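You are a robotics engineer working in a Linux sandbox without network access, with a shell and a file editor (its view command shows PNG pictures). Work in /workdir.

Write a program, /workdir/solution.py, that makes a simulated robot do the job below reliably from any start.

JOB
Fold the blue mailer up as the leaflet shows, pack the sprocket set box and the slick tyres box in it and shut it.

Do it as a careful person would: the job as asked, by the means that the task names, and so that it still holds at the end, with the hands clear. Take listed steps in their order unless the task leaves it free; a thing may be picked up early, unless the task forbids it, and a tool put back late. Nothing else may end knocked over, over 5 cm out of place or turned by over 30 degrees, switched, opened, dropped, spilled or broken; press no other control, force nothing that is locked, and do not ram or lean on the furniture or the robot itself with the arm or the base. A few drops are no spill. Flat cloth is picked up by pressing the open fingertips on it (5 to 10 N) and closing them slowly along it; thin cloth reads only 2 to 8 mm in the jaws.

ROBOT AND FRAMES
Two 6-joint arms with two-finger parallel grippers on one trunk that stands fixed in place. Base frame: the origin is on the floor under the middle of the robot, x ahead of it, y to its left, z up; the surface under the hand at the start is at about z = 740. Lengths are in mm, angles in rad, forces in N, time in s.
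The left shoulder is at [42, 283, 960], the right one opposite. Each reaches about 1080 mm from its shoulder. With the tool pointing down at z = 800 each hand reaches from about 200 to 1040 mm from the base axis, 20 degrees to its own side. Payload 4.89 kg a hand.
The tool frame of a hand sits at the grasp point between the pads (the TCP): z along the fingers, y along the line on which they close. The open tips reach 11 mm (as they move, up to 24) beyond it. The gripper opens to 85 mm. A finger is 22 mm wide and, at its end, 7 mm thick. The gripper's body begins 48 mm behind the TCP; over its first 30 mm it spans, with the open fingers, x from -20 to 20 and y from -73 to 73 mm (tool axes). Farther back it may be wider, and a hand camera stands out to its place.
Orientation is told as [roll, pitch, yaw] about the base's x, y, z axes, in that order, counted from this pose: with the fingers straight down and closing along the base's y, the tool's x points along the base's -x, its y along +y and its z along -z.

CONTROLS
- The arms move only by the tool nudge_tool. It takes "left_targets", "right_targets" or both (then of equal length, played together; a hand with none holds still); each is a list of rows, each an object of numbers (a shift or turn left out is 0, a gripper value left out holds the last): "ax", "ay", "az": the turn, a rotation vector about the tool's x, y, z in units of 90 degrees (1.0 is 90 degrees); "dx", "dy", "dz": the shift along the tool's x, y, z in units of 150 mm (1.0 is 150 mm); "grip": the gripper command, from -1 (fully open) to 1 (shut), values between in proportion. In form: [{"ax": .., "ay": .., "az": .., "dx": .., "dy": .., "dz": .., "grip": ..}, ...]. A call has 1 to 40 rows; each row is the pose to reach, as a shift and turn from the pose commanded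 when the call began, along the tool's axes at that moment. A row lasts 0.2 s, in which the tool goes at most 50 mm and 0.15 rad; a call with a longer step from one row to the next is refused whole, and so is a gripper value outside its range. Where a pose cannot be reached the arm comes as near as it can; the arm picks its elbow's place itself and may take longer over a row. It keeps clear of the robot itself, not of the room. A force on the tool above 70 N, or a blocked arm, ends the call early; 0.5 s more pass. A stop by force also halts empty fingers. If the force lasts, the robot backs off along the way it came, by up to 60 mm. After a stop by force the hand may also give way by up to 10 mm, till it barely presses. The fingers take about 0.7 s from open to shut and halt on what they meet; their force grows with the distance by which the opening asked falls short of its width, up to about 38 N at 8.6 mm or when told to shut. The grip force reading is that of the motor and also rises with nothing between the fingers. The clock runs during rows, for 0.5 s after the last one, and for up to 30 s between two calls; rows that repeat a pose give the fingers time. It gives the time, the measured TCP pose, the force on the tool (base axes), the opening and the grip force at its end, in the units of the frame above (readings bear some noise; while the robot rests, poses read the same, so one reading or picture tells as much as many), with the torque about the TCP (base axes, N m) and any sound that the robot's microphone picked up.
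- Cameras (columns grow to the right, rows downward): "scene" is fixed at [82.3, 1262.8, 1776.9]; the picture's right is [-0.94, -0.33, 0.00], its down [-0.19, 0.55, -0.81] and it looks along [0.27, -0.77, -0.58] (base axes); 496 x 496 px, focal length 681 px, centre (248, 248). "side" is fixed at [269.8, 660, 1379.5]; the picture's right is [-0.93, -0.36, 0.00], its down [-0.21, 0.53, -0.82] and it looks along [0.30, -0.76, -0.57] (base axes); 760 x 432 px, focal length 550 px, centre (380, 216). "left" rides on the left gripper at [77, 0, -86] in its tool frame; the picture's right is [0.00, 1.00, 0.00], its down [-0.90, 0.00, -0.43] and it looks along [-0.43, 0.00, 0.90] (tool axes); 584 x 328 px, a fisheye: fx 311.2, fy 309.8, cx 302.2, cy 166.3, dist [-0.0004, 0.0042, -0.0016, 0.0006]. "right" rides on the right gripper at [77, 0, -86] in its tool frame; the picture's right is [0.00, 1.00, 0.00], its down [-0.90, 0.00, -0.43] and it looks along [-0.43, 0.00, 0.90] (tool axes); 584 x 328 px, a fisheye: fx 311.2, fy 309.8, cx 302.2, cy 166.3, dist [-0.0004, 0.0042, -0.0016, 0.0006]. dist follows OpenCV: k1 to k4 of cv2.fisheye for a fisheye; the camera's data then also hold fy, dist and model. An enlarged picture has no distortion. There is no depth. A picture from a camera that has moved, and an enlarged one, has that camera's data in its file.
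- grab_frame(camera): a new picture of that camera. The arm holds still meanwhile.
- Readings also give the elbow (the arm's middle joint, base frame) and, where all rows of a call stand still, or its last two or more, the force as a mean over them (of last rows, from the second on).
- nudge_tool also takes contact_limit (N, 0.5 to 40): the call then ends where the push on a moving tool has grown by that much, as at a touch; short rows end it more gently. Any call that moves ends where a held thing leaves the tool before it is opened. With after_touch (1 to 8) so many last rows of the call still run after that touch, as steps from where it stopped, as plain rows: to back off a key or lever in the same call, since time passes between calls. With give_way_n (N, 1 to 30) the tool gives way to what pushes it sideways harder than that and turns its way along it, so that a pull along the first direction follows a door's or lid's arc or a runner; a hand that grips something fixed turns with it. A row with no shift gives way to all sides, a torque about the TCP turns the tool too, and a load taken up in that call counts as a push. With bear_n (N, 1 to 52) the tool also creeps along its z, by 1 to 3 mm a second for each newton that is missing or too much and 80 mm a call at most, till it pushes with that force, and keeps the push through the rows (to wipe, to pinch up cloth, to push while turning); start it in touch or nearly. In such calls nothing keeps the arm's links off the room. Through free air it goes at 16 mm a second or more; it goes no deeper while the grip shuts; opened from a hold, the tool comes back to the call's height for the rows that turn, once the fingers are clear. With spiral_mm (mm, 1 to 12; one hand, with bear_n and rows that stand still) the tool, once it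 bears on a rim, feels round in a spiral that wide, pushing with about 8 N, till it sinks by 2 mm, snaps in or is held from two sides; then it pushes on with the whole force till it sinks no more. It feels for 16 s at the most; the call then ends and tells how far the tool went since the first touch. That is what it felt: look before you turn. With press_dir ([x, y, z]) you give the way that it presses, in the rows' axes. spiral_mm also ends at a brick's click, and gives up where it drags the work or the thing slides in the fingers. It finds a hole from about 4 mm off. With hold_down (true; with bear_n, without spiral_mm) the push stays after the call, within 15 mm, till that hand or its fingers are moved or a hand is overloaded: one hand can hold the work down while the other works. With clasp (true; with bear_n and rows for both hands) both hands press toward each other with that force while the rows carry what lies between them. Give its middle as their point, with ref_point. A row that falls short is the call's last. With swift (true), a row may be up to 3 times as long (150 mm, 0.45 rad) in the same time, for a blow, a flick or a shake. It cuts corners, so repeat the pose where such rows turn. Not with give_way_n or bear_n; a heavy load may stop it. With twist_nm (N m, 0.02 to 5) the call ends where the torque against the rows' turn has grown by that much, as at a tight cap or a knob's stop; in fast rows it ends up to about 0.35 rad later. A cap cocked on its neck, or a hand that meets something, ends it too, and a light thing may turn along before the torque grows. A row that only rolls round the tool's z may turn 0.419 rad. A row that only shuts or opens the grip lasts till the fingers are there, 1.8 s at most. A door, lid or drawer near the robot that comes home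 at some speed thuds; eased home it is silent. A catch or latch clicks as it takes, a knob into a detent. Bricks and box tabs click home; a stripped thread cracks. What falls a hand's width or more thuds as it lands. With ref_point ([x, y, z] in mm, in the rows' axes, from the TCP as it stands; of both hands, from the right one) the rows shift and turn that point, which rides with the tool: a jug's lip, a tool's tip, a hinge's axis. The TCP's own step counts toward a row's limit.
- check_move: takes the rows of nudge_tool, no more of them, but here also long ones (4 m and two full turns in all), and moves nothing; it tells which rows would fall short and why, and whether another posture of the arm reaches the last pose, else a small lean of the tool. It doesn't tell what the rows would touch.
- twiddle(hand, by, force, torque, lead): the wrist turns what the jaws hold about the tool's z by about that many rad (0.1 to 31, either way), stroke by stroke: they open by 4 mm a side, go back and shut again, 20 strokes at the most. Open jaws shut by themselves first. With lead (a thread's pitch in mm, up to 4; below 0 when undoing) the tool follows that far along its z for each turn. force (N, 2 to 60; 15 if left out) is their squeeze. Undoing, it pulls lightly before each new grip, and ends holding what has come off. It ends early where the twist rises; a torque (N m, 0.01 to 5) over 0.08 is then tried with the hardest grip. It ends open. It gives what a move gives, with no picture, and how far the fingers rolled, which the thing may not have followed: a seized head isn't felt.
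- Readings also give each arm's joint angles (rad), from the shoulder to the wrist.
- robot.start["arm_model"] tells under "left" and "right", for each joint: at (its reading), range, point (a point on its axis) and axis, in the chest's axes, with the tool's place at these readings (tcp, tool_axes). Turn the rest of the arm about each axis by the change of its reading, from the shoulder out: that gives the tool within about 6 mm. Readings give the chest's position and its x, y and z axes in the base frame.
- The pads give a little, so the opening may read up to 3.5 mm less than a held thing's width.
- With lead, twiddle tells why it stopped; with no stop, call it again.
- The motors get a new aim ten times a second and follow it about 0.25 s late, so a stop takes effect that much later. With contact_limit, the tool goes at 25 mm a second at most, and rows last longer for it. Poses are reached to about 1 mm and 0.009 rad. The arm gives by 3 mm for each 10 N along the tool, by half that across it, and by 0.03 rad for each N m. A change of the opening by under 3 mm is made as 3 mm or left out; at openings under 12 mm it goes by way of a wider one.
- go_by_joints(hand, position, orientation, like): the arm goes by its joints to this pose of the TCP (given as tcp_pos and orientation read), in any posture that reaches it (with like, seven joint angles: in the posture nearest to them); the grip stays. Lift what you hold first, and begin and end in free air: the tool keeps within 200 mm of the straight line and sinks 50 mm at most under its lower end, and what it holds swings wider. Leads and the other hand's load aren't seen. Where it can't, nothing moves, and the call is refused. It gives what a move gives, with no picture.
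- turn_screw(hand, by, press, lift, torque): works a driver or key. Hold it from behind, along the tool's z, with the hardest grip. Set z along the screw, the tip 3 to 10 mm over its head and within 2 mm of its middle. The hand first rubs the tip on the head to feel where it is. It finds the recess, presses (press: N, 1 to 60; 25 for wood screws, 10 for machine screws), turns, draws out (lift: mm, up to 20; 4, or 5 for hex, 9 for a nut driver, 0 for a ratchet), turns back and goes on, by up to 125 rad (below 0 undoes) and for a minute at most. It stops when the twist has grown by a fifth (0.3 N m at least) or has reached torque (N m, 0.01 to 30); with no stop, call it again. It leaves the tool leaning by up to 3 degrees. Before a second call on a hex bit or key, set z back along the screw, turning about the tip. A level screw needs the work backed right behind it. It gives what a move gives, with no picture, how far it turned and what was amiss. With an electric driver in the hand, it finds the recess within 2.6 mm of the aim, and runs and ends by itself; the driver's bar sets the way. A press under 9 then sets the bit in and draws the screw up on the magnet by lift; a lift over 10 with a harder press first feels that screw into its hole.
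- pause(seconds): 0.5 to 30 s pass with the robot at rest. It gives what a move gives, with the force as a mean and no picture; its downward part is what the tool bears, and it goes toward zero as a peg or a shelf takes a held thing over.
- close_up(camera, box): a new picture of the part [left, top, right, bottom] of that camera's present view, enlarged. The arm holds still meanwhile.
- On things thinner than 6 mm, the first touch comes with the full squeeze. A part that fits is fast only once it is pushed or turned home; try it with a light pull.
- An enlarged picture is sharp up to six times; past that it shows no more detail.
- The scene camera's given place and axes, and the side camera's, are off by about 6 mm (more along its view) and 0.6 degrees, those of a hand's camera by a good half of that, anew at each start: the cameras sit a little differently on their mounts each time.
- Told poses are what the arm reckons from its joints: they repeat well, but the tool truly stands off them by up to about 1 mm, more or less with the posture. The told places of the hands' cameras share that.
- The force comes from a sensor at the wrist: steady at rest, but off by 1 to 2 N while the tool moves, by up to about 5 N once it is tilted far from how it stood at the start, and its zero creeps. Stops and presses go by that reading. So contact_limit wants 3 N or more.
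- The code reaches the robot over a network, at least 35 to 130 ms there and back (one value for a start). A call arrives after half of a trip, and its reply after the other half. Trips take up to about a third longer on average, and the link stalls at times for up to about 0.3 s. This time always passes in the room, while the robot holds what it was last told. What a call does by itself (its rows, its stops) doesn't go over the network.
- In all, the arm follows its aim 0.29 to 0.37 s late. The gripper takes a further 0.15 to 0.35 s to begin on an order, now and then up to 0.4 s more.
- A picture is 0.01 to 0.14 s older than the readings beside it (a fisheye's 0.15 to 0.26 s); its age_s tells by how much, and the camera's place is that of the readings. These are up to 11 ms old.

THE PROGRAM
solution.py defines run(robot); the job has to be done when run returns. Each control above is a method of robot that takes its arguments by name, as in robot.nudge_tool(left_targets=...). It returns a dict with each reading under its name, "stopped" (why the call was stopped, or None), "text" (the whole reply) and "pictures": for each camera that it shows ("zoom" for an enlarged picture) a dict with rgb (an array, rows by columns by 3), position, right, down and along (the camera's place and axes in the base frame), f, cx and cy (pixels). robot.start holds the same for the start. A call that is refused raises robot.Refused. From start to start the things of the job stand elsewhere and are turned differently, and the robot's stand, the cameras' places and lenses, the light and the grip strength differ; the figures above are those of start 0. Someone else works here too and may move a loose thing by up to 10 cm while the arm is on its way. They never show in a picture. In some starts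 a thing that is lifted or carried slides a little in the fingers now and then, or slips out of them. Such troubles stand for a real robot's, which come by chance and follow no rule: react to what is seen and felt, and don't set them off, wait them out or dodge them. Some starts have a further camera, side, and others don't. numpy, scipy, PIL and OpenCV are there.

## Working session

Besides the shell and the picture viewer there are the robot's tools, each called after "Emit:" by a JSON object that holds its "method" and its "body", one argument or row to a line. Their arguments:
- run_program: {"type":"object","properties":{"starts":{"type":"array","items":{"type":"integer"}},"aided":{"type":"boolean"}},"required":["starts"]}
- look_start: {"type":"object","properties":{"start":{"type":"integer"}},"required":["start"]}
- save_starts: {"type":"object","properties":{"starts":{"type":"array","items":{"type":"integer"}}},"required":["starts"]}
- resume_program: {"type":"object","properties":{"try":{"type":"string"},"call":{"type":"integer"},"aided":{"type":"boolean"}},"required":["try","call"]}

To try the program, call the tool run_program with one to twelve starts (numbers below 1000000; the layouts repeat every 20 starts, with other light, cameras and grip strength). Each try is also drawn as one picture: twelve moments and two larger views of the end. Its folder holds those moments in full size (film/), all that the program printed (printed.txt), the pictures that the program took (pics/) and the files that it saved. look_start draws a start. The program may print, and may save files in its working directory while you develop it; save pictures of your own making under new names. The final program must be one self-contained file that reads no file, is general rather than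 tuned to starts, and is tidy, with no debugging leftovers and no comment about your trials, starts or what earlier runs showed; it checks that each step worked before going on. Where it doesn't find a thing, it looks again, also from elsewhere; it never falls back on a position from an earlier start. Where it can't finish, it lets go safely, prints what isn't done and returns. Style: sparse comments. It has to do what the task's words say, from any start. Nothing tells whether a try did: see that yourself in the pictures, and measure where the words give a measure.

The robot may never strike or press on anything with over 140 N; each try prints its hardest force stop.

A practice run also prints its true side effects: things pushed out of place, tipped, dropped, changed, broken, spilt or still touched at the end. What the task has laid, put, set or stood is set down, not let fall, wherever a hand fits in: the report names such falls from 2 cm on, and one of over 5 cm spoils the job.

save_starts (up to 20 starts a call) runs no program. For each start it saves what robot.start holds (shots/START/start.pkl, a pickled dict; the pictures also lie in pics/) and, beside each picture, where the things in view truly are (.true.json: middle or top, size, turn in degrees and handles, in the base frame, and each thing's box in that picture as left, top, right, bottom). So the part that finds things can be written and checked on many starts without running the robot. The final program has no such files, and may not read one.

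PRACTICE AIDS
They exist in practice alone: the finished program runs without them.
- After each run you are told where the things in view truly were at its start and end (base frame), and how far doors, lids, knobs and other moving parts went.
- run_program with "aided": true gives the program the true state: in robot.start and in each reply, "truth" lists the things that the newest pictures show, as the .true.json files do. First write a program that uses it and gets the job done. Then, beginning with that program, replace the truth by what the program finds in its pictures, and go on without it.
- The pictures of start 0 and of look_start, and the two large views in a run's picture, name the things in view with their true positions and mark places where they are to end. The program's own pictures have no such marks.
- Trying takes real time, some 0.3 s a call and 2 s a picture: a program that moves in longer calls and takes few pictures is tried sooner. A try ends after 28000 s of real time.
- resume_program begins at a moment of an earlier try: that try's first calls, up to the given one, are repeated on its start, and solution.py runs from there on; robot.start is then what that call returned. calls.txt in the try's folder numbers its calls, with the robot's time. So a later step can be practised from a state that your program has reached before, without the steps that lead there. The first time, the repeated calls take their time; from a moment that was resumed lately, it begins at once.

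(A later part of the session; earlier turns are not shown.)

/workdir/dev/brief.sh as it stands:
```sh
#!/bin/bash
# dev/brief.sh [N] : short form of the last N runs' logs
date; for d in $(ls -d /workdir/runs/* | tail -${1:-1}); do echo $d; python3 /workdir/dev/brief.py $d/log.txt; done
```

Emit:
{"method": "run_program", "body": {
  "starts": [37],
  "aided": true
}}

```text
start 37: the program ran to its end; ended at 526 s after 254 calls; force stops 0; side effects: none; picture: runs/035_start37/film.png
truly, at the start (base frame, mm): blue mailer middle [445.0, -4.0, 741.0], turned 29.0 degrees; sprocket set box middle [534.0, 258.0, 749.0], turned 166.0 degrees; blue mailer inside top [443.0, -1.0, 743.0], turned 29.0 degrees; slick tyres box middle [531.0, -262.0, 749.0], turned 33.0 degrees; mailer leaflet middle [835.0, 94.0, 873.0], turned -78.0 degrees; blue mailer front wall middle [485.0, -77.0, 741.0], turned to 0.0 degrees (shut 90.0, open 0.0); blue mailer left front ear middle [394.0, -125.0, 741.0], turned to -0.0 degrees (shut 90.0, open 0.0); blue mailer right front ear middle [574.0, -26.0, 741.0], turned to -0.0 degrees (shut 90.0, open 0.0); blue mailer right inner wall middle [606.0, 84.0, 741.0], turned to -0.0 degrees (shut 90.0, open 0.0); blue mailer right wall top middle [577.0, 68.0, 741.0], turned to -0.0 degrees (shut 90.0, open 0.0); blue mailer left outer wall middle [344.0, -59.0, 741.0], turned to -0.0 degrees (shut 90.0, open 0.0); blue mailer right outer wall middle [546.0, 51.0, 741.0], turned to -0.0 degrees (shut 90.0, open 0.0); blue mailer right back ear middle [496.0, 117.0, 741.0], turned to 0.0 degrees (shut 90.0, open 0.0); blue mailer right lid wing middle [450.0, 186.0, 741.0], turned to 0.0 degrees (shut 90.0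, open 0.0); blue mailer left wall top middle [314.0, -76.0, 741.0], turned to -0.0 degrees (shut 90.0, open 0.0); blue mailer left inner wall middle [284.0, -92.0, 741.0], turned to -0.0 degrees (shut 90.0, open 0.0)
truly, at the end (base frame, mm): blue mailer middle [413.0, -3.0, 741.0], turned -90.0 degrees; sprocket set box middle [421.0, -37.0, 752.0], turned -176.0 degrees; blue mailer inside top [417.0, -3.0, 743.0], turned -90.0 degrees; slick tyres box middle [417.0, 31.0, 752.0], turned -1.0 degrees; blue mailer right wall top middle [413.0, -83.0, 804.0], turned to 93.9 degrees (shut 90.0, open 0.0); blue mailer left wall top middle [414.0, 77.0, 804.0], turned to 93.7 degrees (shut 90.0, open 0.0); blue mailer right back ear middle [441.0, -83.0, 771.0], turned to 90.0 degrees (shut 90.0, open 0.0); blue mailer left back ear middle [442.0, 77.0, 771.0], turned to 89.5 degrees (shut 90.0, open 0.0); blue mailer right outer wall middle [413.0, -87.0, 773.0], turned to 89.6 degrees (shut 90.0, open 0.0); blue mailer left outer wall middle [414.0, 80.0, 773.0], turned to 89.6 degrees (shut 90.0, open 0.0); blue mailer right lid wing middle [415.0, -73.0, 779.0], turned to 94.4 degrees (shut 90.0, open 0.0); blue mailer left lid wing middle [415.0, 68.0, 779.0], turned to 92.7 degrees (shut 90.0, open 0.0); blue mailer right inner wall middle [413.0, -79.0, 773.0], turned to 85.4 degrees (shut 90.0, open 0.0); blue mailer left inner wall middle [414.0, 73.0, 773.0], turned to 85.6 degrees (shut 90.0, open 0.0); blue mailer left front ear middle [385.0, 77.0, 772.0], turned to 89.4 degrees (shut 90.0, open 0.0); blue mailer right front ear middle [384.0, -83.0, 772.0], turned to 89.8 degrees (shut 90.0, open 0.0)
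truly, parts that move: blue mailer front wall turns from 90 (shut) to 0 (open) degrees: 0 at the start, 0 to 153.8 on the way, 89.2 at the end; blue mailer left front ear turns from 90 (shut) to 0 (open) degrees: -0 at the start, -54.2 to 157.7 on the way, 89.4 at the end; blue mailer right front ear turns from 90 (shut) to 0 (open) degrees: -0 at the start, -54.2 to 157.8 on the way, 89.8 at the end; blue mailer right inner wall turns from 90 (shut) to 0 (open) degrees: -0 at the start, -0 to 107.5 on the way, 85.4 at the end; blue mailer right wall top turns from 90 (shut) to 0 (open) degrees: -0 at the start, -1.1 to 97.3 on the way, 93.9 at the end; blue mailer left outer wall turns from 90 (shut) to 0 (open) degrees: -0 at the start, -0 to 90.4 on the way, 89.6 at the end; blue mailer right outer wall turns from 90 (shut) to 0 (open) degrees: -0 at the start, -0.1 to 90.4 on the way, 89.6 at the end; blue mailer right back ear turns from 90 (shut) to 0 (open) degrees: 0 at the start, -16.3 to 161 on the way, 90 at the end
```

```bash
cd /workdir; dev/brief.sh
```

```text
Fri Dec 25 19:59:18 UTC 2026
/workdir/runs/035_start37
see 0.28 err[-52.3 18.6 -110.2]; see 0.01 err[-2.8 -5.6 -0.5]; see 0.01 err[-1. -4.9 -0.5]; see 0.00; mounts[3.5 0.6 -2.1 0. 0.2 -0. 3. 3. -2.9 -0.1 0.2 0.2]; sp0.9; sl0.87; box [532.7 -267.8 34. ] err[1.7 -5.8 1. ]; goal[410. 0. -90.]
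Folding front wall #9 t8: see 0.23; z-1.5; z-0.1; bear R[-52.4 -126.8 0.1] F[-1 -12 -1] L[-62. 27.2 6.9] F[1 9 37]; a48 F[-1 -10 6] FW48; over F[-3 -2 7] F[1 6 36] FW154 LFE-54 RFE-54; see 0.01 m6622
Turning blank #30 t52: see 0.01; z-0.3; down g2.8; see 0.01; sp0.9; box [535.5 261.7 -15. ] err[1.5 3.7 -1. ]; sl0.83; box [534. -268.8 34. ] err[3. -6.8 1. ]
Folding back wall #42 t78: see 0.01; z-0.2; z-1.1; tipped F[1 -5 31] F[0 0 -7] g2.8 M[1 29 48] 0 64 FW53 BW63; z-0.6; a90 F[-1 -2 36] g82.0 M[4 -5 2] 0 0 BW86; over F[-2 4 8] F[-1 -2 36] g82.4 M[4 -5 1] 0 0 BW144 L2 LBE-16 RBE-16; !held; see 0.04 m113499 TF-6/0; sp0.69; sl0.62
Folding left ears #76 t154: see 0.02; z-0.4; ear F[2 -1 6] g2.8 LFE158; ear F[2 -1 7] g2.8 BW73 LFE91 LBE155; see 0.02 m789; sp0.67; sl0.58
Folding right ears #95 t202: see 0.02; z-0.3; ear F[0 0 4] g2.8 RFE158; ear F[1 1 4] g3.2 RFE91 RBE161; see 0.02 m839; sp0.66; sl0.59
Rolling right side wall #114 t251: see 0.02; down F[0 2 12] g3.2 BW86 L-2 LOW1 ROW11 RWT6 RIW5; down g46.4 M[-3 -3 2] -0 0 RBE89 ROW89 RWT97 RIW36; click; z0.3; seat R[76.5 -0. 64.7] F[1 -4 23] RWT94 RIW85; see 0.01 m21291 L4/-2; sp0.67; sl0.58
Rolling left side wall #141 t309: see 0.00 err[2.1 1.1 1. ]; down F[2 2 8] g3.2 M[1 0 3] -0 1 L-3 LOW10 LWT6 LIW5; down g46.8 L-5 LWT99 LIW34; click; z1.0; seat L[-76.7 -0.3 64.9] F[0 -5 22] LWT94 LIW85; see 0.02 m6140 err[2.2 0.3 -0.6] L4/-1; sp0.67
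Packing sprocket set box #168 t365: box0.89 g77.6; grip g49.2; see 0.01 err[0.9 3.6 -1.7]; over g49.2; set L[31.7 -8.6 10.8] g49.2; see 0.04 err[2.1 1. -0.5] L4/-1; sp0.81; box [415.6 -20.5 -179.5] err[-0.4 12.5 -0.5]; sl0.63; sl0.91
Packing slick tyres box #189 t394: box0.90 g71.2; grip g45.6; see 0.02; over g45.6; set R[-34.5 -7.4 12.4] g45.6; see 0.04 err[2.6 0.6 -0.6] L4/-1; sl0.79; box [413.1 19.6 -185.1] err[1.1 -9.4 -5.1]
Folding right wing and tuck flap #204 t418: see 0.02; wing F[-1 0 9] g2.8 F[4 1 -1] g12.8 RLW163; flap F[0 0 9] g3.2 L1 TF107 RLW94; see 0.04 m1499
Folding left wing #223 t464: see 0.03; z-4.1; wing g14.8 F[3 -1 21] g45.6 L-2 LLW160 ROW90; !held; see 0.05 m1420
Shutting lid #238 t494: see 0.03 err[2.5 -1.7 -0.1]; z-4.0; l66 F[0 0 9] g60.8 L63 TF109; l90 F[1 1 5] g73.2 F[4 -2 21] g46.4 L91 TF88; !held; see 0.01 m602; The mailer is folded, packed and shut.
```

Emit:
{"method": "run_program", "body": {
  "starts": [34,32],
  "aided": true
}}

```text
start 34: the program ran to its end; ended at 540 s after 248 calls; force stops 0; side effects: none; picture: runs/036_start34/film.png
truly, at the start (base frame, mm): blue mailer middle [660.0, -9.0, 741.0], turned -126.0 degrees; sprocket set box middle [658.0, 381.0, 749.0], turned 101.0 degrees; blue mailer inside top [663.0, -11.0, 743.0], turned -126.0 degrees; slick tyres box middle [697.0, -295.0, 749.0], turned 74.0 degrees; blue mailer right inner wall middle [552.0, -158.0, 741.0], turned to -0.0 degrees (shut 90.0, open 0.0); blue mailer right wall top middle [572.0, -130.0, 741.0], turned to -0.0 degrees (shut 90.0, open 0.0); blue mailer right outer wall middle [593.0, -102.0, 741.0], turned to -0.0 degrees (shut 90.0, open 0.0); blue mailer right back ear middle [666.0, -140.0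, 741.0], turned to 0.0 degrees (shut 90.0, open 0.0); blue mailer right front ear middle [534.0, -44.0, 741.0], turned to -0.0 degrees (shut 90.0, open 0.0); blue mailer left inner wall middle [768.0, 140.0, 741.0], turned to -0.0 degrees (shut 90.0, open 0.0); blue mailer left front ear middle [654.0, 122.0, 741.0], turned to -0.0 degrees (shut 90.0, open 0.0); blue mailer right lid wing middle [737.0, -182.0, 741.0], turned to 0.0 degrees (shut 90.0, open 0.0); blue mailer left wall top middle [748.0, 112.0, 741.0], turned to -0.0 degrees (shut 90.0, open 0.0); blue mailer left outer wall middle [728.0, 84.0, 741.0], turned to -0.0 degrees (shut 90.0, open 0.0); blue mailer back wall middle [728.0, -58.0, 741.0], turned to -0.0 degrees (shut 90.0, open 0.0); blue mailer front wall middle [593.0, 39.0, 741.0], turned to 0.0 degrees (shut 90.0, open 0.0)
truly, at the end (base frame, mm): blue mailer middle [632.0, 3.0, 741.0], turned -92.0 degrees; sprocket set box middle [635.0, -34.0, 752.0], turned -178.0 degrees; blue mailer inside top [636.0, 3.0, 743.0], turned -92.0 degrees; slick tyres box middle [634.0, 35.0, 752.0], turned -2.0 degrees; blue mailer left wall top middle [634.0, 83.0, 804.0], turned to 94.0 degrees (shut 90.0, open 0.0); blue mailer right wall top middle [630.0, -77.0, 804.0], turned to 93.7 degrees (shut 90.0, open 0.0); blue mailer left outer wall middle [634.0, 86.0, 773.0], turned to 89.6 degrees (shut 90.0, open 0.0); blue mailer left back ear middle [662.0, 82.0, 771.0], turned to 89.7 degrees (shut 90.0, open 0.0); blue mailer right back ear middle [658.0, -78.0, 771.0], turned to 89.5 degrees (shut 90.0, open 0.0); blue mailer left lid wing middle [635.0, 73.0, 779.0], turned to 93.5 degrees (shut 90.0, open 0.0); blue mailer right outer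 wall middle [629.0, -81.0, 773.0], turned to 89.6 degrees (shut 90.0, open 0.0); blue mailer right lid wing middle [631.0, -67.0, 779.0], turned to 94.4 degrees (shut 90.0, open 0.0); blue mailer left inner wall middle [634.0, 79.0, 773.0], turned to 85.3 degrees (shut 90.0, open 0.0); blue mailer right inner wall middle [630.0, -74.0, 773.0], turned to 85.7 degrees (shut 90.0, open 0.0); blue mailer left front ear middle [605.0, 84.0, 772.0], turned to 89.7 degrees (shut 90.0, open 0.0); blue mailer right front ear middle [600.0, -76.0, 772.0], turned to 89.4 degrees (shut 90.0, open 0.0)
truly, parts that move: blue mailer right inner wall turns from 90 (shut) to 0 (open) degrees: -0 at the start, -0 to 103.1 on the way, 85.7 at the end; blue mailer right wall top turns from 90 (shut) to 0 (open) degrees: -0 at the start, -0 to 98.5 on the way, 93.7 at the end; blue mailer right outer wall turns from 90 (shut) to 0 (open) degrees: -0 at the start, -0 to 90.4 on the way, 89.6 at the end; blue mailer right back ear turns from 90 (shut) to 0 (open) degrees: 0 at the start, -16.6 to 153.1 on the way, 89.5 at the end; blue mailer right front ear turns from 90 (shut) to 0 (open) degrees: -0 at the start, -35.2 to 155.9 on the way, 89.4 at the end; blue mailer left inner wall turns from 90 (shut) to 0 (open) degrees: -0 at the start, -0 to 109.5 on the way, 85.3 at the end; blue mailer left front ear turns from 90 (shut) to 0 (open) degrees: -0 at the start, -35.2 to 157.3 on the way, 89.7 at the end; blue mailer right lid wing turns from 90 (shut) to 0 (open) degrees: 0 at the start, -0.4 to 161.7 on the way, 94.4 at the end

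start 32: the program ran to its end; ended at 551 s after 248 calls; force stops 0; side effects: none; picture: runs/036_start32/film.png
truly, at the start (base frame, mm): blue mailer middle [386.0, 12.0, 741.0], turned -40.0 degrees; sprocket set box middle [469.0, 325.0, 749.0], turned -51.0 degrees; blue mailer inside top [389.0, 15.0, 743.0], turned -40.0 degrees; slick tyres box middle [455.0, -304.0, 749.0], turned 134.0 degrees; blue mailer tuck flap middle [542.0, 198.0, 741.0], turned to -0.0 degrees (shut 90.0, open 0.0); blue mailer right inner wall middle [527.0, -106.0, 741.0], turned to -0.0 degrees (shut 90.0, open 0.0); blue mailer lid middle [492.0, 138.0, 741.0], turned to -0.0 degrees (shut 90.0, open 0.0); blue mailer left lid wing middle [419.0, 199.0, 741.0], turned to 0.0 degrees (shut 90.0, open 0.0); blue mailer right wall top middle [501.0, -84.0, 741.0], turned to -0.0 degrees (shut 90.0, open 0.0); blue mailer right front ear middle [413.0, -117.0, 741.0], turned to -0.0 degrees (shut 90.0, open 0.0); blue mailer right outer wall middle [475.0, -62.0, 741.0], turned to -0.0 degrees (shut 90.0, open 0.0); blue mailer right lid wing middle [565.0, 77.0, 741.0], turned to 0.0 degrees (shut 90.0, open 0.0); blue mailer back wall middle [440.0, 76.0, 741.0], turned to -0.0 degrees (shut 90.0, open 0.0); blue mailer left back ear middle [360.0, 140.0, 741.0], turned to 0.0 degrees (shut 90.0, open 0.0); blue mailer right back ear middle [517.0, 9.0, 741.0], turned to 0.0 degrees (shut 90.0, open 0.0); mailer leaflet middle [868.0, -37.0, 873.0], turned -85.0 degrees
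truly, at the end (base frame, mm): blue mailer middle [402.0, 24.0, 741.0], turned -89.0 degrees; sprocket set box middle [409.0, -12.0, 752.0], turned 2.0 degrees; blue mailer inside top [406.0, 24.0, 743.0], turned -89.0 degrees; slick tyres box middle [407.0, 57.0, 752.0], turned -179.0 degrees; blue mailer right wall top middle [403.0, -56.0, 804.0], turned to 93.7 degrees (shut 90.0, open 0.0); blue mailer left wall top middle [402.0, 104.0, 804.0], turned to 93.5 degrees (shut 90.0, open 0.0); blue mailer right back ear middle [432.0, -56.0, 771.0], turned to 89.9 degrees (shut 90.0, open 0.0); blue mailer right outer wall middle [404.0, -60.0, 773.0], turned to 89.6 degrees (shut 90.0, open 0.0); blue mailer left back ear middle [430.0, 104.0, 771.0], turned to 89.5 degrees (shut 90.0, open 0.0); blue mailer left outer wall middle [401.0, 108.0, 773.0], turned to 89.6 degrees (shut 90.0, open 0.0); blue mailer right lid wing middle [405.0, -46.0, 779.0], turned to 94.9 degrees (shut 90.0, open 0.0); blue mailer left lid wing middle [403.0, 94.0, 779.0], turned to 94.8 degrees (shut 90.0, open 0.0); blue mailer right inner wall middle [403.0, -52.0, 773.0], turned to 85.6 degrees (shut 90.0, open 0.0); blue mailer left inner wall middle [402.0, 100.0, 773.0], turned to 85.9 degrees (shut 90.0, open 0.0); blue mailer right front ear middle [374.0, -56.0, 772.0], turned to 89.7 degrees (shut 90.0, open 0.0); blue mailer left front ear middle [372.0, 104.0, 772.0], turned to 89.4 degrees (shut 90.0, open 0.0)
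truly, parts that move: blue mailer tuck flap turns from 90 (shut) to 0 (open) degrees: -0 at the start, -0 to 124.4 on the way, 88.1 at the end; blue mailer right inner wall turns from 90 (shut) to 0 (open) degrees: -0 at the start, -0 to 108.5 on the way, 85.6 at the end; blue mailer lid turns from 90 (shut) to 0 (open) degrees: -0 at the start, -4.9 to 91.5 on the way, 91.5 at the end; blue mailer left lid wing turns from 90 (shut) to 0 (open) degrees: 0 at the start, -0.1 to 163.4 on the way, 94.8 at the end; blue mailer right wall top turns from 90 (shut) to 0 (open) degrees: -0 at the start, -1.1 to 97.8 on the way, 93.7 at the end; blue mailer right front ear turns from 90 (shut) to 0 (open) degrees: -0 at the start, -43.8 to 156.7 on the way, 89.7 at the end; blue mailer right outer wall turns from 90 (shut) to 0 (open) degrees: -0 at the start, -0.1 to 90.4 on the way, 89.6 at the end; blue mailer right lid wing turns from 90 (shut) to 0 (open) degrees: 0 at the start, 0 to 163.4 on the way, 94.9 at the end
```

```bash
cd /workdir; dev/brief.sh 2
```

```text
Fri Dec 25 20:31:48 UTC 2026
/workdir/runs/036_start32
see 0.19 err[7.3 21.7 -10.2]; see 0.01 err[0.2 -2.8 0.1]; see 0.01 err[0.8 -3. 0.1]; see 0.00; mounts[2.8 -1. -1.7 0. 0.1 0. 1.3 1.3 -0.6 -0.1 0.1 0.1]; sp0.91; sl0.9; goal[400. 25. -90.]
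Folding front wall #9 t8: see 0.14; z-1.8; z-0.2; bear L[52. -124.2 0.4] F[-1 -11 0] R[62.6 30.6 6.7] F[-5 -1 36]; a48 F[-1 -11 6] M[2 3 1] -1 0 FW45; over F[1 -1 10] F[-4 2 36] M[1 4 1] -1 0 FW151 LFE-44 RFE-44; see 0.01 m6484
Turning blank #30 t57: see 0.00; z-0.0; down; see 0.00; sp0.91; box [469.3 329.8 -50. ] err[0.3 4.8 1. ]; sl0.91
Folding back wall #42 t82: see 0.00; z-0.2; z-0.9; tipped F[1 -4 32] M[0 28 48] -0 63 FW55 BW62 LOW3; z-0.2; a90 F[-3 1 35] g78.4 M[3 -4 2] -0 0 BW86 L4; over F[-1 5 6] F[-2 0 35] g78.4 M[3 -4 1] -0 0 BW145 L2 LBE-18 RBE-18; !held; see 0.03 m114318 TF-5/0; sp0.9; sl0.9
Folding left ears #76 t160: see 0.01 err[3.1 0.5 0.6]; z-0.5; ear F[0 -2 13] BW76 LFE156; ear F[-1 2 6] BW70 LFE90 LBE153; see 0.03 m911; sp0.9; sl0.91
Folding right ears #95 t211: see 0.03; z-0.3; ear F[4 1 4] RFE157; ear L-1 RFE90 RBE164 RLW8; see 0.08 m953 TF9/0; sp0.9; sl0.9
Rolling right side wall #114 t262: see 0.04; down F[0 4 8] BW86 L-2 ROW11 RWT6 RIW5; down g45.6 RBE90 ROW88 RWT98 RIW36; click; z0.2; seat R[77.3 0.5 65.2] F[-1 -2 22] RWT94 RIW85; see 0.03 m25212; sp0.9; sl0.9
Rolling left side wall #141 t322: see 0.02; down F[1 2 5] M[0 -1 3] 0 2 LOW10 LWT5 LIW5; down g45.2 LWT98 LIW34; click; z0.3; seat L[-77.4 0.3 65.1] F[1 -5 21] LWT95 LIW85; see 0.02 m5923; sp0.9
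Packing sprocket set box #168 t382: box0.90 g76.8; grip g49.1; see 0.02 err[0.4 3.3 -0.9]; over g49.1; set L[32.1 -9. 10.3] g49.1; see 0.04; sp0.84; sl0.9
Packing slick tyres box #183 t409: box0.91 g72.4; grip g45.2; see 0.04 err[0.8 -2.1 -0. ]; over g45.2; set R[-34.3 -8. 12.3] g45.2; see 0.05; sl0.81; box [402.9 62.5 1.5] err[-0.1 8.5 0.5]
Folding right wing and tuck flap #198 t436: see 0.03; wing F[-1 2 4] g12.4 BW89 RLW163; flap F[-1 1 4] g3.2 F[1 2 4] L1 TF108 RLW95; see 0.04 m1885
Folding left wing #217 t484: see 0.03 err[2.2 -1.8 -0.1]; z-3.7; wing g13.9 F[3 1 21] g45.6 M[-1 -3 2] -1 0 L-3 LLW163; !held; see 0.04 m1073
Shutting lid #232 t516: see 0.03 err[2.2 -0.9 0.5]; z-3.4; l66 F[1 1 7] g61.2 L62 TF114; l90 F[0 3 5] g72.4 F[3 0 22] g45.6 M[1 -3 1] 1 0 L92 TF88; !held; see 0.01 m436; The mailer is folded, packed and shut.
/workdir/runs/036_start34
see 0.04 FW-5/0; see 0.02 err[-0.2 2.6 -0.3]; see 0.00; mounts[-4.2 -0.9 5. 0.1 -0.2 -0. 0.5 -0.8 -2.7 -0.1 -0. 0.2]; sp0.9; box [659.3 385.3 -79. ] err[1.3 4.3 0. ]; sl0.91; goal[620. 5. -90.]
Folding front wall #9 t8: see 0.11; z-2.0; z0.3; bear L[51.8 -123.2 0.7] F[-1 -13 3] R[61.8 27.7 6.4] F[1 -1 36]; a48 F[-1 -12 7] FW45; over F[2 -3 10] F[1 1 36] M[0 3 1] -1 0 FW149 LFE-35 RFE-35; see 0.00 m4616
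Turning blank #30 t55: see 0.00; z0.6; down g2.8; see 0.00; sp0.9; sl0.9
Folding back wall #42 t79: see 0.01; z0.4; z-1.6; tipped F[-1 2 -6] g2.8 F[0 -8 32] M[0 29 48] -0 63 FW53 BW63 ROW2; z-0.1; a90 F[5 -1 34] g78.8 BW87; over F[4 -2 35] g78.8 F[2 2 8] BW144 L2 LBE-17 RBE-17; !held; see 0.01 m119263; sp0.91; box [659.5 384.6 -79. ] err[1.5 3.6 0. ]; sl0.9
Folding right ears #76 t156: see 0.01; z0.2; ear F[-1 0 5] g2.8 BW79 RFE156; ear F[-2 0 7] g2.8 BW69 RFE90 RBE153; see 0.04 m596 TF6/1; sp0.9; sl0.9
Folding left ears #95 t206: see 0.03; z-0.5; ear F[2 -1 4] g2.8 LFE157; ear g3.2 LFE91 LBE160; see 0.03 m924; sp0.9; box [660.2 384.7 -80.5] err[2.2 3.7 -1.5]; sl0.9
Rolling left side wall #114 t255: see 0.02; down F[1 1 7] g2.8 BW86 L-2 LOW11 LWT6 LIW5 ROW1; down g45.6 LBE90 LOW88 LWT98 LIW38; click; z1.4; seat L[-76.9 0.5 65.7] F[0 -4 22] FW88 LWT94 LIW85; see 0.01 m24147; sp0.9; sl0.9
Rolling right side wall #141 t314: see 0.00; down F[-1 3 8] g2.8 L-4 ROW11 RWT6 RIW5; down g46.0 RWT98 RIW34; click; z1.2; seat R[76.9 0.6 64.7] F[1 -5 21] RWT95 RIW85; see 0.01 m6341; sp0.9
Packing sprocket set box #168 t373: box0.87 g76.8; grip g49.2; see 0.00 err[0.2 2.2 -0.8]; over g49.2; set L[32. -7.7 12.1] g49.2; see 0.02; sp0.81; box [625. -14.5 -183.1] err[-1. 11.5 -1.1]; sl0.9
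Packing slick tyres box #183 t402: box0.89 g73.2; box [698. -291. 74.] err[1. 4. 0.]; grip g45.2; see 0.02 err[-0.5 -2.4 0.7]; over g45.2; set R[-34.4 -7.3 11.8] g45.2; see 0.02; sl0.81; box [626.7 39.6 -183.5] err[-0.3 3.6 -1.5]
Folding left wing and tuck flap #198 t429: see 0.02; wing g13.6 F[1 0 5] g2.8 LLW161; flap F[0 3 5] F[0 -1 4] g3.2 BW89 L0 TF108 LLW94; see 0.04 m1723
Folding right wing #217 t475: see 0.03 err[1.8 2.1 -0.2]; z-4.2; wing F[-2 0 21] g45.6 g14.0 L-2 RLW162; !held; see 0.04 m2108
Shutting lid #232 t506: see 0.03 err[0.5 2.8 -1. ]; z-4.0; l66 F[-1 -1 9] g58.0 L62 TF116; l90 F[-2 0 22] g45.6 g72.8 L91 TF88; !held; see 0.01 m941; The mailer is folded, packed and shut.
```

```bash
cd /workdir; mkdir -p dev/v036; cp dev/a_bot.py dev/b_see.py dev/c_fold.py dev/d_finish.py dev/f_job.py dev/v036/
```

```text
(no output)
```

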